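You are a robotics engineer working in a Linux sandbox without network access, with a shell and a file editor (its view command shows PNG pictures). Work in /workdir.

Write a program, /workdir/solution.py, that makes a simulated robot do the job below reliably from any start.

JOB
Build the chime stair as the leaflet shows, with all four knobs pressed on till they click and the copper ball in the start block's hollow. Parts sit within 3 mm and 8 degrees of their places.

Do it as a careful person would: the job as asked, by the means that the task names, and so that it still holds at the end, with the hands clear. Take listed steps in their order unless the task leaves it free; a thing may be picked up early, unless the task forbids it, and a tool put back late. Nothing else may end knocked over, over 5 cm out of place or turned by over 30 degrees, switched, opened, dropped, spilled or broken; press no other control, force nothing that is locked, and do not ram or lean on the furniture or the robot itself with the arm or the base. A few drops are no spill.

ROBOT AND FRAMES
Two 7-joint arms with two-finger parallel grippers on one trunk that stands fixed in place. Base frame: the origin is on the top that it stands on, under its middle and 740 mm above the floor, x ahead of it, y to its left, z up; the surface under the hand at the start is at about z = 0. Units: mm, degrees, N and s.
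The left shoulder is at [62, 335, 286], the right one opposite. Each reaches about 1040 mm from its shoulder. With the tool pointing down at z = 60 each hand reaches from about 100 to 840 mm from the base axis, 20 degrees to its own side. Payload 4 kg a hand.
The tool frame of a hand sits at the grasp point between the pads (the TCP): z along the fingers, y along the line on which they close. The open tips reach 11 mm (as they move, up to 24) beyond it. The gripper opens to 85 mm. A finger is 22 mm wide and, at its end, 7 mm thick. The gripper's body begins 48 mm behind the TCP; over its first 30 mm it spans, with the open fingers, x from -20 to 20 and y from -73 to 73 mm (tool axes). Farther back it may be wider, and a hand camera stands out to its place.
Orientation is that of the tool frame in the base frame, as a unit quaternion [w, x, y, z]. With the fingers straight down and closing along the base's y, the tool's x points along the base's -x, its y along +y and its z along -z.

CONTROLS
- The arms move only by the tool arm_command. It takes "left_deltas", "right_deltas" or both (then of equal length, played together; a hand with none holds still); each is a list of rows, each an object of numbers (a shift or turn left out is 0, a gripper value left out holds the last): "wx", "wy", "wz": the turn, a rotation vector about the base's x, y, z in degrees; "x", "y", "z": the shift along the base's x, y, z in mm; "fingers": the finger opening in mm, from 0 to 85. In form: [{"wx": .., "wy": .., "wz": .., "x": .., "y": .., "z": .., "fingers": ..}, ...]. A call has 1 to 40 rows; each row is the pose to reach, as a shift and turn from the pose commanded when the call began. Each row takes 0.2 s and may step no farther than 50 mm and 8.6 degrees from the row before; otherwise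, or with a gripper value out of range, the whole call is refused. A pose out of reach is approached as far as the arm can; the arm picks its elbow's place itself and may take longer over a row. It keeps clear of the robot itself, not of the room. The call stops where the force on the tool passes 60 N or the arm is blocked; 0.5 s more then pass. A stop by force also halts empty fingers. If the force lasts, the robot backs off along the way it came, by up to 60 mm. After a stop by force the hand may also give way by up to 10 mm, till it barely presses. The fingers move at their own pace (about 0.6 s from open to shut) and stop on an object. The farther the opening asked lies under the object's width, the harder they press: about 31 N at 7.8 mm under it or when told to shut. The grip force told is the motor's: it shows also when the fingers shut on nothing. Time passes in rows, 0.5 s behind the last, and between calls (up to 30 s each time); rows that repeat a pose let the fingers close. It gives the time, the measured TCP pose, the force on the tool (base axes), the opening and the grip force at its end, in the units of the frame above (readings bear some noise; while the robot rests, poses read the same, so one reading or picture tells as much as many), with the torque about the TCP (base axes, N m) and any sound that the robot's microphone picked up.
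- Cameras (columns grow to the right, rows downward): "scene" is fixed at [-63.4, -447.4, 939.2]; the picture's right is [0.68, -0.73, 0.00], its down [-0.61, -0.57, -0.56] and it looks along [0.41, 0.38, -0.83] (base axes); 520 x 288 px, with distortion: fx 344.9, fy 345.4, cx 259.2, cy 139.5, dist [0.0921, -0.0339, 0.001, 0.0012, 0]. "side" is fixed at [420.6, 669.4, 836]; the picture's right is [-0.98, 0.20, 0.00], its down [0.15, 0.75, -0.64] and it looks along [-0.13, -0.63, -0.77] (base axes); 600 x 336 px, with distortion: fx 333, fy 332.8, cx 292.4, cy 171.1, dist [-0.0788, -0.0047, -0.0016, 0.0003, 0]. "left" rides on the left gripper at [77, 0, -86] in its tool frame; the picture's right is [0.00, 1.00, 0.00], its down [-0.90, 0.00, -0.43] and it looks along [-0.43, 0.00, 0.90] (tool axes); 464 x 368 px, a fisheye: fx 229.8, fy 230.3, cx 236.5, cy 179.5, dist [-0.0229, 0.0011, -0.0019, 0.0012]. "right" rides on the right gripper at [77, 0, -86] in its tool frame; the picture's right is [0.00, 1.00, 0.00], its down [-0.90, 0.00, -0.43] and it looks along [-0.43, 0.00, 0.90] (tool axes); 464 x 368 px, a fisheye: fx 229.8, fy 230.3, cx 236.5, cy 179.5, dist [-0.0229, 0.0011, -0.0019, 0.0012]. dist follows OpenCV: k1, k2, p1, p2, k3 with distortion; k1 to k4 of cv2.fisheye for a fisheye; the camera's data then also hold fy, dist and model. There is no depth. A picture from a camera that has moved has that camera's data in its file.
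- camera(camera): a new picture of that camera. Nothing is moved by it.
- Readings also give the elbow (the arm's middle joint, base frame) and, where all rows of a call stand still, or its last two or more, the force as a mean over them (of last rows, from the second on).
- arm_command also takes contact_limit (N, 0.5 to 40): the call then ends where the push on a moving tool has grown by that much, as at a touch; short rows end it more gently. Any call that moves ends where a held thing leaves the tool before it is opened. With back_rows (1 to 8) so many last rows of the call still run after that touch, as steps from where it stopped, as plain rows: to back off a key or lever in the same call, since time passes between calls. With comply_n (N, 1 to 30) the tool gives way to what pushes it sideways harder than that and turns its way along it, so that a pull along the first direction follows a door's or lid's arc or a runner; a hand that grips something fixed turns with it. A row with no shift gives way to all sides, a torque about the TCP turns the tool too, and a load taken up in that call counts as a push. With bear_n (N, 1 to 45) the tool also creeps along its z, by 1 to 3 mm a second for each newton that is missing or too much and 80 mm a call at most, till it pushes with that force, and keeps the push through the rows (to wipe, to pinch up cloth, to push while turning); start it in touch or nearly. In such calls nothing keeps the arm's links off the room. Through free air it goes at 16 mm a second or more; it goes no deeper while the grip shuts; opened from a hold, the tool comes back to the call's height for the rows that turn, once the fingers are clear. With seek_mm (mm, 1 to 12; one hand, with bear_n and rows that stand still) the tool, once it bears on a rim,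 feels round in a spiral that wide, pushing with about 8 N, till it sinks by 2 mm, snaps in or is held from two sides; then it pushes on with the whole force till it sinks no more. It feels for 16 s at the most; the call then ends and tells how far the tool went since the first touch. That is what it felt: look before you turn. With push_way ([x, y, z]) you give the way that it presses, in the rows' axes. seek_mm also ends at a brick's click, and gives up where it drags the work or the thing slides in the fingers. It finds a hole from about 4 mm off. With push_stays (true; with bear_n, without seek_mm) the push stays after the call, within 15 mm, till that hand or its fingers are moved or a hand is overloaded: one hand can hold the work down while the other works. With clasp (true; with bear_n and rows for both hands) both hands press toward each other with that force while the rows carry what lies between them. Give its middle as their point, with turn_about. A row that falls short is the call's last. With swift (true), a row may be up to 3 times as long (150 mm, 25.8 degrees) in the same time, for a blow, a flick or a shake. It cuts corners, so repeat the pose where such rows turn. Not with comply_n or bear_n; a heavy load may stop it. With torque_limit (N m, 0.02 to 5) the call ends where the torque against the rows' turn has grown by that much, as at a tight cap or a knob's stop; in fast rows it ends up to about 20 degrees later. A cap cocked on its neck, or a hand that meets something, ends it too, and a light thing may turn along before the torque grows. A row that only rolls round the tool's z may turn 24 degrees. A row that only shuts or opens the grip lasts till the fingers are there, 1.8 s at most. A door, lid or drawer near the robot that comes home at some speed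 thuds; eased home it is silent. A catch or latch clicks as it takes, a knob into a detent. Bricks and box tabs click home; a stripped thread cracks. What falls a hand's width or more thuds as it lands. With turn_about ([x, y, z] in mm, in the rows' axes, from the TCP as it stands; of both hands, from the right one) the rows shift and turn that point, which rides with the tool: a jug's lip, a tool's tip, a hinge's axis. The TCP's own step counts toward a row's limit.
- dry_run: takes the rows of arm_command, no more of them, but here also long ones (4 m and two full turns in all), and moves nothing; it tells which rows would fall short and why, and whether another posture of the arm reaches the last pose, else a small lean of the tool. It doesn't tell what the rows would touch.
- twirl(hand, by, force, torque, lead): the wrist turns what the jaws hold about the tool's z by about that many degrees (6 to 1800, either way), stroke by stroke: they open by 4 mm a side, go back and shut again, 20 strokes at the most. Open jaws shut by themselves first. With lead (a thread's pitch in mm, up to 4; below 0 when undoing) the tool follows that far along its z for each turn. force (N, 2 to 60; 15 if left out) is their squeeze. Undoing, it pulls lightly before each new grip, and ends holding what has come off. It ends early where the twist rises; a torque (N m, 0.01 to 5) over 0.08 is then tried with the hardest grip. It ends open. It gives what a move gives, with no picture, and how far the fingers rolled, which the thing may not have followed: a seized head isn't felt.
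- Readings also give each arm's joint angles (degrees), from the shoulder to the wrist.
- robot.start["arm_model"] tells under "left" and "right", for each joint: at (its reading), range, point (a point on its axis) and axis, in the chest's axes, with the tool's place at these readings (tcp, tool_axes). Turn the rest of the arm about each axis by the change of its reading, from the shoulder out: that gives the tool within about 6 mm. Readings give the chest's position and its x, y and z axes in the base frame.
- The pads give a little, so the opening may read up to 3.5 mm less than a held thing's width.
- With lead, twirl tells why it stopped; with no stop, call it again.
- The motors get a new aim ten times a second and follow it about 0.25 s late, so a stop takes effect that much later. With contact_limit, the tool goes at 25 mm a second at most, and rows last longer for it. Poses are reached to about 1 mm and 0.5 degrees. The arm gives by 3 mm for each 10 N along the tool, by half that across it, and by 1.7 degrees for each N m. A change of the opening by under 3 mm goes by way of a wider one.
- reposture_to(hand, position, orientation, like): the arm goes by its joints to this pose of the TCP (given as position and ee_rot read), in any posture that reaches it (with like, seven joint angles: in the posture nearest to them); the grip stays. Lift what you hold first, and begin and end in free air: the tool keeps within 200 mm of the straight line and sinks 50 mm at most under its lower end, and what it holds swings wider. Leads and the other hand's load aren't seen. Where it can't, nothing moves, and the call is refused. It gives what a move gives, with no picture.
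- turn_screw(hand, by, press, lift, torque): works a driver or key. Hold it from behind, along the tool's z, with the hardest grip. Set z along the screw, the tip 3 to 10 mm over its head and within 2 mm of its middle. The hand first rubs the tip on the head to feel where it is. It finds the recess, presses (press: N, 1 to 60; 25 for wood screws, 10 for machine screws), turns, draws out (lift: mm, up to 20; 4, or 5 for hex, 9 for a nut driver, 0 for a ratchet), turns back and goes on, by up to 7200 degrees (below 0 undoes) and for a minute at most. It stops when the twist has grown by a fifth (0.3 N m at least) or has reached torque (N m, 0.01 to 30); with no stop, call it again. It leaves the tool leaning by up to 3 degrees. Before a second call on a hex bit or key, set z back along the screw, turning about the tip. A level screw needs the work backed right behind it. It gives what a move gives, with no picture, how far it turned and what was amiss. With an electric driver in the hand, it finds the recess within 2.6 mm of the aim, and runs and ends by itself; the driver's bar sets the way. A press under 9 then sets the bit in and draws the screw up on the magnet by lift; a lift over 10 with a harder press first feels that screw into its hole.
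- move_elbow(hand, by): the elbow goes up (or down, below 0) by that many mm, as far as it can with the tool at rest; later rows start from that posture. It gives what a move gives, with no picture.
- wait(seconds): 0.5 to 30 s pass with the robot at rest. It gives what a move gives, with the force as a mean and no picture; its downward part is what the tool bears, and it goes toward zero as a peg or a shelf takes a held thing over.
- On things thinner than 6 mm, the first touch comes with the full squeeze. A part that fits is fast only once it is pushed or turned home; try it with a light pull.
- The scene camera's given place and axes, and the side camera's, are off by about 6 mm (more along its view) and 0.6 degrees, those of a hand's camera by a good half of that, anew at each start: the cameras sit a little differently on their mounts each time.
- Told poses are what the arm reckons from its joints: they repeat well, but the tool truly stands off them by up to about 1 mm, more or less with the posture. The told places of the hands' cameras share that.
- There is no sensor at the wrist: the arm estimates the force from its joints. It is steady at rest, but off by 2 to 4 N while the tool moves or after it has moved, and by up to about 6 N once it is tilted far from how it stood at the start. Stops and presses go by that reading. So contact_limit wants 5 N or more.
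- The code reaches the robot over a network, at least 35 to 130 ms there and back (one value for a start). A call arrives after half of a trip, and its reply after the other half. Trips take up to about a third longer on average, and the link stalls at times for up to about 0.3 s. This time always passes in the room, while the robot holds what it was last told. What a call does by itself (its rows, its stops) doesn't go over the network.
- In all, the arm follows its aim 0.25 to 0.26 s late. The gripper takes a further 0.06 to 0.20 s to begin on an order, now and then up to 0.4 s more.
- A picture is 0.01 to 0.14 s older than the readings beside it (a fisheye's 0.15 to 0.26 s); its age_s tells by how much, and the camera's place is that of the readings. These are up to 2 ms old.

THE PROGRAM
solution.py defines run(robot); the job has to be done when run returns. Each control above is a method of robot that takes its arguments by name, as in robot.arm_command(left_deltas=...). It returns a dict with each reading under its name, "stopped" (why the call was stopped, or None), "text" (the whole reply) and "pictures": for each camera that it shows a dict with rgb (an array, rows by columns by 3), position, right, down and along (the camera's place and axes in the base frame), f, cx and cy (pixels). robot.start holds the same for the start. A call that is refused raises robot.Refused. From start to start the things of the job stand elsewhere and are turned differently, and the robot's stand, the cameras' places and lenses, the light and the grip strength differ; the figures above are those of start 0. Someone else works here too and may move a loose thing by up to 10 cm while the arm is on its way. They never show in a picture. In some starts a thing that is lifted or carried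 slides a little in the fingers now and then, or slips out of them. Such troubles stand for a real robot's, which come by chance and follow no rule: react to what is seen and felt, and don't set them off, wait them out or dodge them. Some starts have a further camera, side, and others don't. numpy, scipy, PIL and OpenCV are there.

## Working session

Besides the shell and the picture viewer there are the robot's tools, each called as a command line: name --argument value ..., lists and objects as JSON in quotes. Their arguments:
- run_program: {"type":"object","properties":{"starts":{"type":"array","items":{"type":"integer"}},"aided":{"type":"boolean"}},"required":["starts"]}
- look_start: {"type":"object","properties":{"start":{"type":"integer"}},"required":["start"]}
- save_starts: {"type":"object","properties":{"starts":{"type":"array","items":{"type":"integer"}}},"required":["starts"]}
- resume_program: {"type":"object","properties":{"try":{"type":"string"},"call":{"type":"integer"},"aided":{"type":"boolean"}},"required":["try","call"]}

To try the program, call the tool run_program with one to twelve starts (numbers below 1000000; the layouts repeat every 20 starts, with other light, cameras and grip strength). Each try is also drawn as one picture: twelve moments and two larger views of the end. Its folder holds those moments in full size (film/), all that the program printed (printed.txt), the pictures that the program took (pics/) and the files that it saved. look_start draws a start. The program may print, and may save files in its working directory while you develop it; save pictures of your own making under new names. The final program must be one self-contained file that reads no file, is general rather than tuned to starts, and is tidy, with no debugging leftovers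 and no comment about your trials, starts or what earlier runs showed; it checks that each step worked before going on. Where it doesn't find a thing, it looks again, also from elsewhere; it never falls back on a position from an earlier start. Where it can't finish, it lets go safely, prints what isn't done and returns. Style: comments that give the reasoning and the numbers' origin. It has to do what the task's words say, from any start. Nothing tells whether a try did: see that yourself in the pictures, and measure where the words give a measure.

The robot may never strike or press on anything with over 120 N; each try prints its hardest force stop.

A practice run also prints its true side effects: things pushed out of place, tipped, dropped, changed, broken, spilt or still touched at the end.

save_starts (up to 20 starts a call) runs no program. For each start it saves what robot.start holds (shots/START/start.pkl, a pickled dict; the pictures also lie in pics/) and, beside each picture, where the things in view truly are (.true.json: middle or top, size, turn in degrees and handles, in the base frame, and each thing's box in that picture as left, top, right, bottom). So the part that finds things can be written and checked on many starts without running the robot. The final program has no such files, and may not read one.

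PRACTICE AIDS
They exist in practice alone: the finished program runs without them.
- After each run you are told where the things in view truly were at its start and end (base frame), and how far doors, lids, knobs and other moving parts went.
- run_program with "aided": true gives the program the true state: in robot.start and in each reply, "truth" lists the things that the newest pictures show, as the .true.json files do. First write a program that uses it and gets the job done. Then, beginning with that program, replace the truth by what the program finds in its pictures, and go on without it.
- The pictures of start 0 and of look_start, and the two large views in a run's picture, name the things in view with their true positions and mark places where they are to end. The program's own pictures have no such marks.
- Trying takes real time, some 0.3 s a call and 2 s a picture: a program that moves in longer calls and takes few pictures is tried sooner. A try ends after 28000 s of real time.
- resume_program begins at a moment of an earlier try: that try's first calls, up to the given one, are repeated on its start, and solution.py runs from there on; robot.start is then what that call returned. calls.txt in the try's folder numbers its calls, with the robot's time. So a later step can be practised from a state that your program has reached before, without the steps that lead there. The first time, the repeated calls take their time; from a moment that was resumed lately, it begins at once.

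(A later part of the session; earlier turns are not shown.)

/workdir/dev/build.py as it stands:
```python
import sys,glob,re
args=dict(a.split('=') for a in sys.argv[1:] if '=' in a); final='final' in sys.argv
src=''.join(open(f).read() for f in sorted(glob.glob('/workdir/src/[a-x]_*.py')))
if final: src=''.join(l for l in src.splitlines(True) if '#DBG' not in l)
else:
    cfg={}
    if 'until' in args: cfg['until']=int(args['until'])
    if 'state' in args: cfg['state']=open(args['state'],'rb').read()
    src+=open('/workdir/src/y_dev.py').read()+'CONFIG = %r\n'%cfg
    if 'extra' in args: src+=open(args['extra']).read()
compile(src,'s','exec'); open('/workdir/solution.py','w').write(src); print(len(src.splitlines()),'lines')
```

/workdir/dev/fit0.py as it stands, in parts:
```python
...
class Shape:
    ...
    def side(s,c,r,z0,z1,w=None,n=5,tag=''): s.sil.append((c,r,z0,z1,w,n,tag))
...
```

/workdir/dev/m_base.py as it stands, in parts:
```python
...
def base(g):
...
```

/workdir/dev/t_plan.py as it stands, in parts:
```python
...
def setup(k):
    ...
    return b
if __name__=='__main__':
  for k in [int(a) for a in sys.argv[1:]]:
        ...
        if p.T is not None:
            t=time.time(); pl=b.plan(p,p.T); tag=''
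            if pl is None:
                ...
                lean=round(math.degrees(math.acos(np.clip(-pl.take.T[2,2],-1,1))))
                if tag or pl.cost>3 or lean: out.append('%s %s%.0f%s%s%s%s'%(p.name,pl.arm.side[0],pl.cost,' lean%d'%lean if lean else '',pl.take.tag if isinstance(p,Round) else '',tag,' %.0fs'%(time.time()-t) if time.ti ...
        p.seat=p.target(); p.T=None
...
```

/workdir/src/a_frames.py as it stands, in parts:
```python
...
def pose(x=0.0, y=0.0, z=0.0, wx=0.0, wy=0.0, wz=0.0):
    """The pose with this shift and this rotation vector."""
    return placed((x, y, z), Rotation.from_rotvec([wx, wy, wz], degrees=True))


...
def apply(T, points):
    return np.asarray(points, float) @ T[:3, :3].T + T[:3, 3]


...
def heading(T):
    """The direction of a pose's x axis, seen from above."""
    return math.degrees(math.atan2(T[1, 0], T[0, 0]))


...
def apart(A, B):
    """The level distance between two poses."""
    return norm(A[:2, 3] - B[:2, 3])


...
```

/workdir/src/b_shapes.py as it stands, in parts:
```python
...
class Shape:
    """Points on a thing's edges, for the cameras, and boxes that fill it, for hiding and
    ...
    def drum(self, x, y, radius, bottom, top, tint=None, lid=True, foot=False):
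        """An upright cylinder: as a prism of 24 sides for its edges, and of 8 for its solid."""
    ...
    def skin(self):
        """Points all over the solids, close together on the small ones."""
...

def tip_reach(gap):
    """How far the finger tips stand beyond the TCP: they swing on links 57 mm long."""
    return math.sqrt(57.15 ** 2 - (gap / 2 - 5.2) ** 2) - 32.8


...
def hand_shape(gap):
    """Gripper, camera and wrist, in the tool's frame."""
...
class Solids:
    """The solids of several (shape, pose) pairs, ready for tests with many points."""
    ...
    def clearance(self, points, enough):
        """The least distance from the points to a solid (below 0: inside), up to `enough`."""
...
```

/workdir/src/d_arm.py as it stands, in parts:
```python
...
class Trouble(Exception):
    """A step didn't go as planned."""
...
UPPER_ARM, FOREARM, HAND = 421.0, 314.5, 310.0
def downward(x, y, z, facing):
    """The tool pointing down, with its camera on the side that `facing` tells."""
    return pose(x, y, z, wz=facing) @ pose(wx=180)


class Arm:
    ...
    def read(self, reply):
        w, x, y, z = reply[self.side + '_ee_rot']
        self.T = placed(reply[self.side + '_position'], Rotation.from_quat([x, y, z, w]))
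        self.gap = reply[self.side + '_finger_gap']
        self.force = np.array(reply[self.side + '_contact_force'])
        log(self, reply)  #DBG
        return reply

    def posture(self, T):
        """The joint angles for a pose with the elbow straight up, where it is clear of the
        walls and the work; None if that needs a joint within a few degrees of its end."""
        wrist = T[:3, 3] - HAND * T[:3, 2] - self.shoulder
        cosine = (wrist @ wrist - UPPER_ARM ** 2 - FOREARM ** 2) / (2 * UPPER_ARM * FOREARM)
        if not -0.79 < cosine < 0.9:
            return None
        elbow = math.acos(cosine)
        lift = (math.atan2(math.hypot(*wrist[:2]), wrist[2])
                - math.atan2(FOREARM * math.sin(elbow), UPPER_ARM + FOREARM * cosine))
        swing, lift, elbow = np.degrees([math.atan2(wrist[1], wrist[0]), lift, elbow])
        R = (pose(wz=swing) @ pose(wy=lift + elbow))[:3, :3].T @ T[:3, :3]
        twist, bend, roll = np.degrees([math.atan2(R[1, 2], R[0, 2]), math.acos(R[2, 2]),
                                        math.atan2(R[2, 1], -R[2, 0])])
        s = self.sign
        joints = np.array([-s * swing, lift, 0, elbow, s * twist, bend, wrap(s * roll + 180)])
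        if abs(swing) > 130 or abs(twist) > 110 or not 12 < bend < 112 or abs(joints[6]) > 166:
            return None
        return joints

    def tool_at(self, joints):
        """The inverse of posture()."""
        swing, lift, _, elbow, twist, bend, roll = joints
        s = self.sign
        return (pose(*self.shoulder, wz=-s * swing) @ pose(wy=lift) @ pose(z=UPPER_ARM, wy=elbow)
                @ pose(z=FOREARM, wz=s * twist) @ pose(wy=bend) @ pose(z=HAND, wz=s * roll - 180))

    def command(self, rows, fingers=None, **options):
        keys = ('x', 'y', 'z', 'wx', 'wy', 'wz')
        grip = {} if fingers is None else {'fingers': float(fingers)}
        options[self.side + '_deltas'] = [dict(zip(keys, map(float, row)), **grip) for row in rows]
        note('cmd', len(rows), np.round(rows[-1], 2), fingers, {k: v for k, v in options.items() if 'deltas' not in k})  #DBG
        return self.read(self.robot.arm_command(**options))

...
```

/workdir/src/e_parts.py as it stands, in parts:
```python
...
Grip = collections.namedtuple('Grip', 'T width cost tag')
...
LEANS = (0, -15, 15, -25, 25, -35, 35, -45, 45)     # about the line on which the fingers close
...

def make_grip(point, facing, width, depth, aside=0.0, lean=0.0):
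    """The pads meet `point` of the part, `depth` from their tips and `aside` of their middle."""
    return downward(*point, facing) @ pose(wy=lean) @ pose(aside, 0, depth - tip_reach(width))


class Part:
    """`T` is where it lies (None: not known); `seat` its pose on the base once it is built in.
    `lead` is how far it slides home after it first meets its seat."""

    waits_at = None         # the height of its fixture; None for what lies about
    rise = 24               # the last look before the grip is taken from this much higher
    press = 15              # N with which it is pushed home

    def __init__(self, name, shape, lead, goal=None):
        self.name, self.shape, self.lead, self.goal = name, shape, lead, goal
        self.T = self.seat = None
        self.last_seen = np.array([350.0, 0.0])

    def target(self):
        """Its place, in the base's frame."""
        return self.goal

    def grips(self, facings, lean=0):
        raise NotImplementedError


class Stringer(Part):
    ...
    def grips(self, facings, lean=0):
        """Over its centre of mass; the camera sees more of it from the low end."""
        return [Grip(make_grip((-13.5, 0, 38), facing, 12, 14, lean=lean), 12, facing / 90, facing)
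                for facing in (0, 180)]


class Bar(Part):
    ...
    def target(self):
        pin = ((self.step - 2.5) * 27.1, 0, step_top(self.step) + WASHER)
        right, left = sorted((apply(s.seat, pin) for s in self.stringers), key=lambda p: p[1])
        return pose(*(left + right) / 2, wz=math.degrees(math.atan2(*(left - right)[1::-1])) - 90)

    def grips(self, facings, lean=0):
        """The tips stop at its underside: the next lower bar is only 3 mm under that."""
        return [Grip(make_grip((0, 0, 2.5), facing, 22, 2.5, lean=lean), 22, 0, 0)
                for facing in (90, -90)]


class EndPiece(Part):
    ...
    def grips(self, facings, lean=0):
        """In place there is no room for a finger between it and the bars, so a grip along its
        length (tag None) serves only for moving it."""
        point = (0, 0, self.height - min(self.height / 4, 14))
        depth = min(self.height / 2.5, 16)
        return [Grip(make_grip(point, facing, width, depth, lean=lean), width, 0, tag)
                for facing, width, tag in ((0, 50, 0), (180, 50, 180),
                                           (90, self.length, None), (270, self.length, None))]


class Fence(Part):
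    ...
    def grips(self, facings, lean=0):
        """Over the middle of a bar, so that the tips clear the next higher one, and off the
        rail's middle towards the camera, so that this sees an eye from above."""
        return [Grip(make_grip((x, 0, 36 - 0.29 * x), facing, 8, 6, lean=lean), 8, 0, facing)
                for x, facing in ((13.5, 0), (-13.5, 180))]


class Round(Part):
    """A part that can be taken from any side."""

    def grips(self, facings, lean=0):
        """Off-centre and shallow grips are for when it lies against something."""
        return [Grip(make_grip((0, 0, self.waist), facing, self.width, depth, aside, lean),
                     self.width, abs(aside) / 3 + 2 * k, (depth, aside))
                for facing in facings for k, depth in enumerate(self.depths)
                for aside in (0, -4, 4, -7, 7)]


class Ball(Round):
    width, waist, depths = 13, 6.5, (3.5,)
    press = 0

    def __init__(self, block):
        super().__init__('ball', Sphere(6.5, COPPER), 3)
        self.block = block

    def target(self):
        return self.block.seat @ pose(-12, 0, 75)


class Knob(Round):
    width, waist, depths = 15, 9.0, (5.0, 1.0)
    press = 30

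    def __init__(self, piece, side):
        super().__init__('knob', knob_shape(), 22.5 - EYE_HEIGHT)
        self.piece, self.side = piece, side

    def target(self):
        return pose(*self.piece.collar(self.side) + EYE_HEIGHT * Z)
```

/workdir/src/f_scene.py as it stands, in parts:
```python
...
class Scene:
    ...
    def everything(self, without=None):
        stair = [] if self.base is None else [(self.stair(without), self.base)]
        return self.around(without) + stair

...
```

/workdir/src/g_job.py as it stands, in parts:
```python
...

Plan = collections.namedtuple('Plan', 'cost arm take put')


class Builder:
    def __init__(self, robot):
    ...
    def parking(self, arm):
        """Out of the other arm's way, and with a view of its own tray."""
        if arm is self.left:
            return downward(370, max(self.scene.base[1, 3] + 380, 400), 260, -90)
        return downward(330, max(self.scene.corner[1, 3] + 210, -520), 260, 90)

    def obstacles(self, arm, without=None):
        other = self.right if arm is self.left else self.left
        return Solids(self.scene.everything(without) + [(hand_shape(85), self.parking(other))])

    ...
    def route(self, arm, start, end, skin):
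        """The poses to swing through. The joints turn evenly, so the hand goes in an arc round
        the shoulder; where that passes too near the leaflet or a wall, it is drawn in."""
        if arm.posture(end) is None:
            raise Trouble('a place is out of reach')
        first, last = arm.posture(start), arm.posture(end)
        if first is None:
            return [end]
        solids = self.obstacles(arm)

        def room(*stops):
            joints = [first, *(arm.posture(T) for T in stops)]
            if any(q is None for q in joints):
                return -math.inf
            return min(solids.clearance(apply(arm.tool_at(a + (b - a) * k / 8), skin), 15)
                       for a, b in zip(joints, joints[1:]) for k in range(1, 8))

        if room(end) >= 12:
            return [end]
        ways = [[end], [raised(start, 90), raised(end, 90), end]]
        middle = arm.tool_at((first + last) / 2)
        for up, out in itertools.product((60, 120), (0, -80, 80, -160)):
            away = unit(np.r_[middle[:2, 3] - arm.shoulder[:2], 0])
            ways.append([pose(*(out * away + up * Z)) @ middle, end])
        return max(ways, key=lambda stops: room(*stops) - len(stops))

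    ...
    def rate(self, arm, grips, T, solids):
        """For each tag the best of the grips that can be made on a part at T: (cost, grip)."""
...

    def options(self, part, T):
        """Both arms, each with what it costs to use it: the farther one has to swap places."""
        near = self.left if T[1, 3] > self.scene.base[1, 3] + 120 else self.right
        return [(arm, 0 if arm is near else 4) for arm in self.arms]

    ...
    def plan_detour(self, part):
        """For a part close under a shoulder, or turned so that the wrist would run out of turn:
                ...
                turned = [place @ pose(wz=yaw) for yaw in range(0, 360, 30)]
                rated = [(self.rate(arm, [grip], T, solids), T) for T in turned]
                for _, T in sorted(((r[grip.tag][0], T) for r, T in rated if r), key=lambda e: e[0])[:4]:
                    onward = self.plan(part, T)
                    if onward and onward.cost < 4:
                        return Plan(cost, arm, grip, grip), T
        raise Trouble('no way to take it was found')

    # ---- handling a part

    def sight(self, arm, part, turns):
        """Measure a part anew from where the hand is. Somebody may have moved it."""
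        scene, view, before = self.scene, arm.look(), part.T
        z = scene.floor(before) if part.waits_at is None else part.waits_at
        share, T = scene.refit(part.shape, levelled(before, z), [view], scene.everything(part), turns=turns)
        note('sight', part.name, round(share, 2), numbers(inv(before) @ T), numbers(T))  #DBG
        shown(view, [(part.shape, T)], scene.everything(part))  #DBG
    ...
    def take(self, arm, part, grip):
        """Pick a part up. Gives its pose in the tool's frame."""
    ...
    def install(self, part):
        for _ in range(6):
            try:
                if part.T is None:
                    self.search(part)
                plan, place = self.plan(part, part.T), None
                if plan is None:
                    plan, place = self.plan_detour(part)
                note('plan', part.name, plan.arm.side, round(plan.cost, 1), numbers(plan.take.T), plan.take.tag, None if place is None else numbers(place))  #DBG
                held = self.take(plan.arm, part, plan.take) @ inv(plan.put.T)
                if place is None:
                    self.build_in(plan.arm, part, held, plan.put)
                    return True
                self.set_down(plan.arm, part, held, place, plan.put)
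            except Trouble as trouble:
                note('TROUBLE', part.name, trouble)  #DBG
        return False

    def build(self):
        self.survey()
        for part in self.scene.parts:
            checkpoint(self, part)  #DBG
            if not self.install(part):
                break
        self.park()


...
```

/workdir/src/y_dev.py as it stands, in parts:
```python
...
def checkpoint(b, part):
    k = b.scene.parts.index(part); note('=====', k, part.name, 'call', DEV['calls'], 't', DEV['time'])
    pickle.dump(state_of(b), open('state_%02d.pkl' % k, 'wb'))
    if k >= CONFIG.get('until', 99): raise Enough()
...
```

```bash
cd /workdir; python3 - <<'E'
import re
def sub(p,a,b,c=1):
    s=open(p).read(); assert a in s,(p,a[:60]); open(p,'w').write(s.replace(a,b,c))
# arm: frames of links
p='src/d_arm.py'
a=open(p).read(); i=a.index('    def tool_at'); j=a.index('    def command')
a=a[:i]+'''    def links(self, joints):
        """The poses of upper arm, forearm and tool: the inverse of posture()."""
        swing, lift, _, elbow, twist, bend, roll = joints
        s = self.sign
        upper = pose(*self.shoulder, wz=-s * swing) @ pose(wy=lift)
        fore = upper @ pose(z=UPPER_ARM, wy=elbow)
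        wrist = fore @ pose(z=FOREARM, wz=s * twist) @ pose(wy=bend)
        return upper, fore, wrist @ pose(z=HAND, wz=s * roll - 180)

    def body(self, T):
        """The arm with its tool at T, as (shape, pose) pairs."""
        shapes = link_shape(UPPER_ARM), link_shape(FOREARM), hand_shape(85)
        return list(zip(shapes, self.links(self.posture(T))))

'''+a[j:]
a=a.replace("-0.79 < cosine < 0.9","-0.8 < cosine < 0.93")
open(p,'w').write(a)
sub('src/b_shapes.py','''def tip_reach(gap):''','''def link_shape(length):
    """A link is 46 in radius; the rest is the room that one arm leaves the other."""
    shape = Shape()
    shape.drum(0, 0, 100, -60, length + 60)
    return shape


def tip_reach(gap):''')
p='src/g_job.py'
sub(p,"[(hand_shape(85), self.parking(other))])","other.body(self.parking(other)))")
sub(p,"arm.tool_at(a + (b - a) * k / 8)","arm.links(a + (b - a) * k / 8)[2]")
sub(p,"arm.tool_at((first + last) / 2)","arm.links((first + last) / 2)[2]")
a=open(p).read(); i=a.index('    def options(self'); j=a.index('    # ---- handling a part')
a=a[:i]+'''    def ways(self, part, T, leans):
        """The grips that can be made on a part at T, as {(arm, tag): (cost, grip)}."""
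        facings, ways = np.array(self.scene.facings()) - heading(T), {}
        for arm in self.arms:
            solids = self.obstacles(arm, part)
            for lean in leans:
                for tag, way in self.rate(arm, part.grips(facings, lean), T, solids).items():
                    ways[arm, tag] = min(way, ways.get((arm, tag), way), key=lambda w: w[0])
                if any(arm is key[0] and cost < abs(lean) / 8 + 1 for key, (cost, _) in ways.items()):
                    if isinstance(part, Round):
                        break
        return ways

    def plans(self, takes, puts):
        """The takes that a put can follow, the best first. Changing arms costs a little."""
        plans = [Plan(cost + puts[key][0] + (key[0] is not self.busy) / 2, key[0], grip, puts[key][1])
                 for key, (cost, grip) in takes.items() if key in puts]
        return sorted(plans, key=lambda plan: plan.cost)

    def plan(self, part):
        """How to take a part and put it in its place. Some lie close under a shoulder, or out of
        the reach of the arm that reaches their place, or so that the wrist would run out of turn.
        They go by way of a free place on the table, which is then given too."""
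        scene = self.scene
        takes = self.ways(part, part.T, LEANS)
        puts = self.ways(part, scene.base @ part.target(), part.leans)
        puts = {key: way for key, way in puts.items() if key[1] is not None}
        if not takes or not puts:
            raise Trouble('the hand has no room for it')
        best = [(plan.cost, plan, None) for plan in self.plans(takes, puts)[:1]]
        least = min(cost for cost, _ in takes.values()) + min(cost for cost, _ in puts.values())
        if best and best[0][0] < least + DETOUR:
            return best[0][1:]

        solids = Solids(scene.everything(part)[1:])
        space = norm(part.shape.skin[:, :2], axis=1).max() + 30
        places = [pose(x, y) for x in range(225, 650, 25)
                  for y in np.arange(scene.corner[1, 3] + 100, scene.base[1, 3] + 300, 25)]
        places = [T for T in places if solids.clearance(T[None, :3, 3], space) >= space]
        places.sort(key=lambda T: apart(T, part.T) + 2 * apart(T, scene.base))
        for (arm, _), (cost, grip) in sorted(takes.items(), key=lambda take: take[1][0])[:4]:
            solids = self.obstacles(arm, part)
            stops = (T @ pose(wz=yaw) for T in places[:40:3] for yaw in range(0, 360, 30))
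            for T in stops:
                down = self.rate(arm, [grip], T, solids).get(grip.tag, [math.inf])[0] - grip.cost
                if down < 0.7:
                    onward = self.plans(self.ways(part, T, [0]), puts)
                    if onward and onward[0].cost < least + 2:
                        best.append((cost + onward[0].cost + DETOUR, Plan(cost, arm, grip, grip), T))
                        break
            if best and best[-1][2] is not None:
                break
        if not best:
            raise Trouble('no way to take it was found')
        return min(best, key=lambda entry: entry[0])[1:]

'''+a[j:]
a=a.replace('''                plan, place = self.plan(part, part.T), None
                if plan is None:
                    plan, place = self.plan_detour(part)
''','''                plan, place = self.plan(part)
''')
a=a.replace("Plan = collections.namedtuple('Plan', 'cost arm take put')\n","Plan = collections.namedtuple('Plan', 'cost arm take put')\n\nDETOUR = 5              # the cost of setting a part down on the way and taking it anew\n")
a=a.replace("            checkpoint(self, part)  #DBG\n","            if part.seat is not None: continue  #DBG\n            checkpoint(self, part)  #DBG\n")
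open(p,'w').write(a)

p='src/e_parts.py'
a=open(p).read()
a=a.replace('''def make_grip(point, facing, width, depth, aside=0.0, lean=0.0):
    """The pads meet `point` of the part, `depth` from their tips and `aside` of their middle."""
    return downward(*point, facing) @ pose(wy=lean) @ pose(aside, 0, depth - tip_reach(width))
''','''def make_grip(tag, point, facing, lean, width, depth, aside=0.0, cost=0.0):
    """The pads meet `point` of the part, `depth` from their tips and `aside` of their middle."""
    T = downward(*point, facing) @ pose(wy=lean) @ pose(aside, 0, depth - tip_reach(width))
    return Grip(T, width, cost + abs(lean) / 8, tag)
''')
a=a.replace("    press = 15              # N with which it is pushed home\n","    press = 15              # N with which it is pushed home\n    leans = LEANS[:3]       # with which it may be built in\n")
a=a.replace('''        return [Grip(make_grip((-13.5, 0, 38), facing, 12, 14, lean=lean), 12, facing / 90, facing)
                for facing in (0, 180)]''','''        return [make_grip((facing, lean), (-13.5, 0, 38), facing, lean, 12, 14, cost=facing / 180)
                for facing in (0, 180)]''')
a=a.replace('''        return [Grip(make_grip((0, 0, 2.5), facing, 22, 2.5, lean=lean), 22, 0, 0)
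                for facing in (90, -90)]''','''        return [make_grip(lean, (0, 0, 2.5), facing, lean, 22, 2.5 - abs(lean) / 12)
                for facing in (90, -90)]''')
a=a.replace('''        return [Grip(make_grip(point, facing, width, depth, lean=lean), width, 0, tag)
                for facing, width, tag in ((0, 50, 0), (180, 50, 180),
                                           (90, self.length, None), (270, self.length, None))]''','''        return ([make_grip((facing, lean), point, facing, lean, 50, depth) for facing in (0, 180)]
                + [make_grip(None, point, facing, lean, self.length, depth) for facing in (90, 270)])''')
a=a.replace('''        return [Grip(make_grip((x, 0, 36 - 0.29 * x), facing, 8, 6, lean=lean), 8, 0, facing)
''','''        return [make_grip((facing, lean), (x, 0, 36 - 0.29 * x), facing, lean, 8, 6)
''')
a=a.replace('''        return [Grip(make_grip((0, 0, self.waist), facing, self.width, depth, aside, lean),
                     self.width, abs(aside) / 3 + 2 * k, (depth, aside))
''','''        return [make_grip((depth, aside, lean * self.upright), (0, 0, self.waist), facing, lean,
                          self.width, depth, aside, abs(aside) / 4 + k)
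''')
a=a.replace('''    """A part that can be taken from any side."""
''','''    """A part that can be taken from any side."""

    leans = LEANS[:1]
''')
a=a.replace("    width, waist, depths = 13, 6.5, (3.5,)\n","    width, waist, depths, upright = 13, 6.5, (3.0,), False\n")
a=a.replace("    width, waist, depths = 15, 9.0, (5.0, 1.0)\n","    width, waist, depths, upright = 15, 9.0, (5.0, 1.0), True\n")
a=a.replace("pose(-12, 0, 75)","pose(-12, 0, 76)")
open(p,'w').write(a)
p='dev/t_plan.py'
a=open(p).read(); i=a.index("            t=time.time(); pl=b.plan"); j=a.index("            if pl:")
a=a[:i]+'''            t=time.time(); tag=''
            try:
                pl,T=b.plan(p); b.busy=pl.arm
                if T is not None: tag='D(%d,%d)'%tuple(T[:2,3])
            except Trouble as e: out.append(p.name+' FAIL '+str(e)); pl=None
'''+a[j:]
a=a.replace("pl.cost>3 or lean","pl.cost>3.5 or lean and not isinstance(p,Bar)")
open(p,'w').write(a)
E
(timeout 250 python3 dev/t_plan.py 0 1 2 3 4 5 6 7 8 9 > /tmp/o1 2>&1 &) ; timeout 250 python3 dev/t_plan.py 10 11 12 13 14 15 16 17 18 19 > /tmp/o2 2>&1; sleep 5; cat /tmp/o1 /tmp/o2
```

```text
0 6s purple bar l4 lean15 | green bar l7 lean15 | orange bar l10 lean15 | ball l4(3.0, 0, 0) | fence r6 | fence r6 | knob r6 lean35(5.0, -7, -35)D(450,-58)
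1 12s purple bar l4 lean15 | green bar l7 lean15 | orange bar l11 lean15 | red bar l6 lean15 | end box l4 lean25D(475,-83) | ball l4(3.0, 0, 0) | fence r6 | fence r6
2 13s purple bar l4 lean15 | green bar l7 lean15 | orange bar l10 lean15 | end box r3 lean25D(450,67) | ball r4(3.0, 0, 0) 3s | fence r6 | fence r6 | knob r3 lean15(1.0, 0, -15)D(250,-108) 3s
3 12s purple bar r4 | green bar l7 lean15 | orange bar l10 lean15 | end box r4 lean15 | ball r4(3.0, 0, 0) | fence r6 | fence r6 | knob r4 lean25(1.0, 0, -25)D(250,-108) 4s
4 25s orange bar l11 lean15 | start block r4 lean15 | ball l12(3.0, 7, 0) 12s | fence r6 | fence r6 | knob l3 lean15(1.0, 0, -15)D(450,-133) 7s
5 9s green bar l7 lean15 | orange bar l11 lean15 | start block r3 lean25D(600,-383) | ball l5(3.0, 0, 0) | fence r6 | fence r6
6 8s green bar l7 lean15 | orange bar l9 lean15 | ball l10 lean15(3.0, -7, 0) | fence r6 | fence r6 | knob r3 lean15(1.0, 0, -15)D(225,-133)
7 9s green bar l7 lean15 | orange bar l10 lean15 | start block r4 lean15 | end box r4 lean35D(600,-308) | ball r10 lean15(3.0, -7, 0) | fence r6 | fence r6 | knob r3 lean15(1.0, 0, -15)D(325,-158)
8 14s purple bar l4 lean15 | green bar l7 lean15 | orange bar l11 lean15 | end box r3 lean25D(250,-58) | ball l5(3.0, 0, 0) | fence r7 | fence r6 | knob l4(5.0, -7, 0) | knob r3 lean15(1.0, 0, -15)D(225,-33) 6s
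10 15s blue bar l6 lean15 | yellow bar l10 lean15 | end box l4 lean15 | ball r0(3.0, 0, 0)D(450,192) | fence r6 | fence r6 | knob r0(5.0, 0, 0)D(450,117) 8s
11 5s blue bar l6 lean15 | yellow bar l10 lean15 | end box l2 lean15D(600,-108) | ball l4(3.0, 0, 0) | fence l6 | fence l6
12 7s purple bar l4 lean15 | green bar l7 lean15 | orange bar l10 lean15 | end box l0D(575,292) | ball l4(3.0, 0, 0) | fence r6 | fence r6 | knob r3 lean15(1.0, 0, -15)D(325,-108)
13 13s purple bar l4 lean15 | green bar l7 lean15 | orange bar l10 lean15 | start block r3 lean25D(425,-83) | end box r4 lean15 | ball r4(3.0, 0, 0) 3s | fence r6 | fence r6 | knob l3 lean15(1.0, 0, -15)D(225,-108) 5s
14 10s green bar l7 lean15 | orange bar l10 lean15 | end box r7 lean15 | ball r4(3.0, 0, 0) | fence r6 | fence r6 | knob r3 lean15(1.0, 0, -15)D(300,-158) | knob l3 lean15(1.0, 0, -15)D(250,-158) 4s
15 13s purple bar l4 lean15 | green bar l7 lean15 | red bar l6 lean15 | end box l0D(425,42) | ball r7(3.0, 4, 0) 3s | fence r6 | fence r6 | knob r3 lean15(1.0, 0, -15)D(225,-8) 7s
16 18s purple bar l4 lean15 | green bar l7 lean15 | red bar l6 lean15 | ball r10 lean15(3.0, -7, 0) 4s | fence r6 | fence r6 | knob l4(1.0, 4, 0) 5s | knob r3 lean15(1.0, 0, -15)D(425,42) 4s
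17 10s orange bar l11 lean15 | end box r4 lean15 | ball r4(3.0, 0, 0) | fence r6 | fence r6 | knob r4 lean25(1.0, 0, -25)D(225,-208) | knob r6(1.0, 7, 0)
18 15s purple bar l4 lean15 | green bar l7 lean15 | orange bar l11 lean15 | start block l2 lean15D(600,317) | ball r4(3.0, 0, 0) | fence r7 | fence r6 | knob r3 lean15(1.0, 0, -15)D(250,-58) 6s
19 7s orange bar l11 lean15 | ball r5(3.0, 0, 0) | fence r6 | fence r6
```

```bash
cd /workdir; tail -1 /tmp/o1; cat > /tmp/prof.py <<'E'
import sys; sys.argv=['x']
exec(open('/workdir/dev/t_plan.py').read().replace("if __name__=='__main__':","if 0:"))
b=setup(0)
def why(arm,p,tool,gap):
    so=b.obstacles(arm,p); sk=apply(tool,hand_shape(round(gap)).skin); best=(9,)
    for c,a,h in zip(so.centre,so.axes,so.half):
        out=np.abs((sk-c)@a)-h; d=norm(np.maximum(out,0),axis=1)+np.minimum(out.max(1),0)
        if d.min()<best[0]: best=(d.min().round(1),c.round(),h.round(),hand_shape(round(gap)).skin[d.argmin()].round())
    return best
for p in b.scene.parts:
    if p.T is not None and p.name in('orange bar','green bar','fence','ball'):
        pl,_=b.plan(p); print(p.name,pl.cost,why(pl.arm,p,p.T@pl.take.T,pl.take.width+13),why(pl.arm,p,b.scene.base@p.target()@pl.put.T,pl.take.width+13))
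    p.seat=p.target(); p.T=None
E
timeout 100 python3 /tmp/prof.py
```

```text
9 11s purple bar l4 lean15 | blue bar l6 lean15 | red bar l6 lean15 | ball l5(3.0, 0, 0) | fence l6 | fence l6 | knob r3 lean15(1.0, 0, -15)D(375,-8) 6s
green bar 6.657514052039108 (np.float64(8.0), array([290., 424.,  16.]), array([11., 71.,  2.]), array([ 11., -31.,  17.])) (np.float64(2.5), array([329., -47.,  52.]), array([11., 58.,  2.]), array([11., 18., 23.]))
orange bar 10.844557079221975 (np.float64(2.0), array([351., 441.,   5.]), array([  2., 143.,   5.]), array([ 11., -18.,  23.])) (np.float64(2.5), array([324.,   6.,  68.]), array([11., 67.,  2.]), array([11., 18., 23.]))
ball 4.62031114501177 (np.float64(4.0), array([ 364., -310.,    2.]), array([143., 148.,   2.]), array([-11., -20.,  24.])) (np.float64(2.0), array([316.,  99.,  55.]), array([22., 25., 39.]), array([-11., -20.,  24.]))
fence 6.364633305309382 (9,) (np.float64(1.7), array([288.,   3.,  70.]), array([2., 2., 6.]), array([  0., -18.,  24.]))
fence 6.383624810525984 (9,) (np.float64(1.7), array([360.,  10.,  70.]), array([2., 2., 6.]), array([ 0., 18., 24.]))
```

```bash
cd /workdir; sed -i 's/facing, lean, 8, 6)/facing, lean, 8, 4.5)/' src/e_parts.py; python3 dev/build.py until=4
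```

```text
1479 lines
```

run_program --starts '[0,4,8,10]'

```text
start 0: the program ran to its end; ended at 304 s after 152 calls; force stops 0; side effects: none; picture: runs/007_start0/film.png
truly, at the start (base frame, mm): chime stair base middle [325.0, -7.0, 11.0], turned -85.0 degrees; stepped stringer middle [410.0, 298.0, 42.0], turned -91.0 degrees; stepped stringer middle [464.0, 297.0, 42.0], turned -91.0 degrees; start block middle [484.0, -80.0, 53.0], turned 5.0 degrees; end box middle [187.0, -172.0, 25.0], turned -176.0 degrees; red chime bar middle [288.0, 274.0, 16.0], turned -91.0 degrees; orange chime bar middle [290.0, 424.0, 16.0], turned -91.0 degrees; yellow chime bar middle [287.0, 174.0, 16.0], turned -91.0 degrees; green chime bar middle [289.0, 374.0, 16.0], turned -91.0 degrees; blue chime bar middle [287.0, 224.0, 16.0], turned -91.0 degrees; purple chime bar middle [289.0, 324.0, 16.0], turned -91.0 degrees; copper ball middle [389.0, -242.0, 10.0], turned 158.0 degrees; sloping fence middle [427.0, -310.0, 46.0], turned -90.0 degrees; sloping fence middle [481.0, -310.0, 46.0], turned -90.0 degrees; push-on knob middle [134.0, -411.0, 7.0], turned -176.0 degrees; push-on knob middle [465.0, 58.0, 7.0], turned -57.0 degrees
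truly, at the end (base frame, mm): chime stair base middle [325.0, -7.0, 11.0], turned -85.0 degrees; stepped stringer middle [290.0, -10.0, 54.0], turned -80.0 degrees; stepped stringer middle [360.0, -4.0, 54.0], turned -90.0 degrees; start block middle [484.0, -80.0, 53.0], turned 5.0 degrees; end box middle [187.0, -172.0, 25.0], turned -176.0 degrees; red chime bar middle [288.0, 274.0, 16.0], turned -91.0 degrees; orange chime bar middle [290.0, 424.0, 16.0], turned -91.0 degrees; yellow chime bar middle [287.0, 174.0, 16.0], turned -91.0 degrees; green chime bar middle [289.0, 374.0, 16.0], turned -91.0 degrees; blue chime bar middle [329.0, -47.0, 53.0], turned -85.0 degrees; purple chime bar middle [331.0, -74.0, 45.0], turned -85.0 degrees; copper ball middle [389.0, -242.0, 10.0], turned 158.0 degrees; sloping fence middle [427.0, -310.0, 46.0], turned -90.0 degrees; sloping fence middle [481.0, -310.0, 46.0], turned -90.0 degrees; push-on knob middle [134.0, -411.0, 7.0], turned -176.0 degrees; push-on knob middle [465.0, 58.0, 7.0], turned -57.0 degrees
END 304.4 499.2585189342499

start 4: the program ran to its end; ended at 181 s after 68 calls; force stops 0; side effects: none; picture: runs/007_start4/film.png
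truly, at the start (base frame, mm): chime stair base middle [320.0, -105.0, 11.0], turned -90.0 degrees; stepped stringer middle [403.0, 237.0, 42.0], turned -83.0 degrees; stepped stringer middle [456.0, 244.0, 42.0], turned -83.0 degrees; start block middle [251.0, -461.0, 57.0], turned 59.0 degrees; end box middle [193.0, -209.0, 25.0], turned 3.0 degrees; red chime bar middle [285.0, 198.0, 16.0], turned -83.0 degrees; orange chime bar middle [267.0, 347.0, 16.0], turned -83.0 degrees; yellow chime bar middle [297.0, 99.0, 16.0], turned -83.0 degrees; green chime bar middle [273.0, 297.0, 16.0], turned -83.0 degrees; blue chime bar middle [291.0, 148.0, 16.0], turned -83.0 degrees; purple chime bar middle [279.0, 247.0, 16.0], turned -83.0 degrees; copper ball middle [307.0, -246.0, 6.0], turned 14.0 degrees; sloping fence middle [427.0, -410.0, 46.0], turned -90.0 degrees; sloping fence middle [481.0, -410.0, 46.0], turned -90.0 degrees; push-on knob middle [322.0, -433.0, 11.0], turned 40.0 degrees; push-on knob middle [629.0, -420.0, 7.0], turned 97.0 degrees
truly, at the end (base frame, mm): chime stair base middle [320.0, -105.0, 11.0], turned -90.0 degrees; stepped stringer middle [285.0, -105.0, 54.0], turned -85.0 degrees; stepped stringer middle [456.0, 244.0, 42.0], turned -83.0 degrees; start block middle [251.0, -461.0, 57.0], turned 59.0 degrees; end box middle [193.0, -209.0, 25.0], turned 3.0 degrees; red chime bar middle [285.0, 198.0, 16.0], turned -83.0 degrees; orange chime bar middle [267.0, 347.0, 16.0], turned -83.0 degrees; yellow chime bar middle [297.0, 99.0, 16.0], turned -83.0 degrees; green chime bar middle [273.0, 297.0, 16.0], turned -83.0 degrees; blue chime bar middle [291.0, 148.0, 16.0], turned -83.0 degrees; purple chime bar middle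 [279.0, 248.0, 16.0], turned -83.0 degrees; copper ball middle [307.0, -246.0, 6.0], turned 14.0 degrees; sloping fence middle [427.0, -410.0, 46.0], turned -90.0 degrees; sloping fence middle [481.0, -410.0, 46.0], turned -90.0 degrees; push-on knob middle [322.0, -433.0, 11.0], turned 40.0 degrees; push-on knob middle [629.0, -420.0, 7.0], turned 97.0 degrees
TROUBLE stringer the hand has no room for it ; TROUBLE stringer the hand has no room for it ; TROUBLE stringer the hand has no room for it ; TROUBLE stringer the hand has no room for it ; TROUBLE stringer the hand has no room for it ; TROUBLE stringer the hand has no room for it ; END 181.0 302.1739456653595

start 8: the program ran to its end; ended at 309 s after 156 calls; force stops 0; side effects: none; picture: runs/007_start8/film.png
truly, at the start (base frame, mm): chime stair base middle [219.0, 93.0, 11.0], turned -4.0 degrees; stepped stringer middle [359.0, 372.0, 42.0], turned -86.0 degrees; stepped stringer middle [413.0, 377.0, 42.0], turned -86.0 degrees; start block middle [303.0, -255.0, 57.0], turned 129.0 degrees; end box middle [190.0, -261.0, 29.0], turned -80.0 degrees; red chime bar middle [240.0, 338.0, 16.0], turned -86.0 degrees; orange chime bar middle [228.0, 488.0, 16.0], turned -86.0 degrees; yellow chime bar middle [247.0, 238.0, 16.0], turned -86.0 degrees; green chime bar middle [232.0, 438.0, 16.0], turned -86.0 degrees; blue chime bar middle [243.0, 288.0, 16.0], turned -86.0 degrees; purple chime bar middle [236.0, 388.0, 16.0], turned -86.0 degrees; copper ball middle [112.0, -187.0, 6.0], turned 40.0 degrees; sloping fence middle [365.0, -288.0, 46.0], turned -89.0 degrees; sloping fence middle [419.0, -287.0, 46.0], turned -89.0 degrees; push-on knob middle [395.0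, -65.0, 7.0], turned 144.0 degrees; push-on knob middle [208.0, -360.0, 11.0], turned -57.0 degrees
truly, at the end (base frame, mm): chime stair base middle [219.0, 93.0, 11.0], turned -4.0 degrees; stepped stringer middle [220.0, 128.0, 54.0], turned -9.0 degrees; stepped stringer middle [216.0, 58.0, 54.0], turned 1.0 degrees; start block middle [303.0, -255.0, 57.0], turned 129.0 degrees; end box middle [190.0, -261.0, 29.0], turned -80.0 degrees; red chime bar middle [240.0, 338.0, 16.0], turned -86.0 degrees; orange chime bar middle [228.0, 488.0, 16.0], turned -86.0 degrees; yellow chime bar middle [247.0, 238.0, 16.0], turned -86.0 degrees; green chime bar middle [232.0, 438.0, 16.0], turned -86.0 degrees; blue chime bar middle [268.0, 90.0, 55.0], turned -4.0 degrees; purple chime bar middle [286.0, 88.0, 45.0], turned 176.0 degrees; sloping fence middle [365.0, -288.0, 46.0], turned -89.0 degrees; sloping fence middle [419.0, -287.0, 46.0], turned -89.0 degrees; push-on knob middle [395.0, -65.0, 7.0], turned 144.0 degrees; push-on knob middle [174.0, -25.0, 7.0], turned 82.0 degrees; chime bar tray middle [297.0, 368.0, 7.0], turned -86.0 degrees
END 309.1 512.5599031448364

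start 10: the program ran to its end; ended at 280 s after 153 calls; force stops 0; side effects: none; picture: runs/007_start10/film.png
truly, at the start (base frame, mm): chime stair base middle [330.0, 197.0, 11.0], turned -94.0 degrees; stepped stringer middle [400.0, 537.0, 42.0], turned -82.0 degrees; stepped stringer middle [454.0, 544.0, 42.0], turned -82.0 degrees; start block middle [179.0, 31.0, 53.0], turned 175.0 degrees; end box middle [135.0, -241.0, 25.0], turned 49.0 degrees; red chime bar middle [283.0, 496.0, 16.0], turned -82.0 degrees; orange chime bar middle [263.0, 645.0, 16.0], turned -82.0 degrees; yellow chime bar middle [296.0, 397.0, 16.0], turned -82.0 degrees; green chime bar middle [270.0, 595.0, 16.0], turned -82.0 degrees; blue chime bar middle [289.0, 447.0, 16.0], turned -82.0 degrees; purple chime bar middle [276.0, 546.0, 16.0], turned -82.0 degrees; copper ball middle [212.0, 101.0, 6.0], turned 130.0 degrees; sloping fence middle [427.0, -110.0, 46.0], turned -90.0 degrees; sloping fence middle [481.0, -110.0, 46.0], turned -90.0 degrees; push-on knob middle [332.0, -243.0, 11.0], turned 2.0 degrees; push-on knob middle [490.0, 156.0, 7.0], turned 23.0 degrees
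truly, at the end (base frame, mm): chime stair base middle [330.0, 197.0, 11.0], turned -94.0 degrees; stepped stringer middle [295.0, 199.0, 54.0], turned -89.0 degrees; stepped stringer middle [366.0, 195.0, 54.0], turned -99.0 degrees; start block middle [179.0, 31.0, 53.0], turned 175.0 degrees; end box middle [135.0, -241.0, 25.0], turned 49.0 degrees; red chime bar middle [283.0, 496.0, 16.0], turned -82.0 degrees; orange chime bar middle [263.0, 645.0, 16.0], turned -82.0 degrees; yellow chime bar middle [296.0, 397.0, 16.0], turned -82.0 degrees; green chime bar middle [269.0, 595.0, 16.0], turned -82.0 degrees; blue chime bar middle [328.0, 157.0, 53.0], turned -93.0 degrees; purple chime bar middle [327.0, 130.0, 45.0], turned -93.0 degrees; copper ball middle [212.0, 101.0, 6.0], turned 130.0 degrees; sloping fence middle [427.0, -110.0, 46.0], turned -90.0 degrees; sloping fence middle [481.0, -110.0, 46.0], turned -90.0 degrees; push-on knob middle [332.0, -243.0, 11.0], turned 2.0 degrees; push-on knob middle [490.0, 156.0, 7.0], turned 23.0 degrees
END 280.0 460.9792537689209
```

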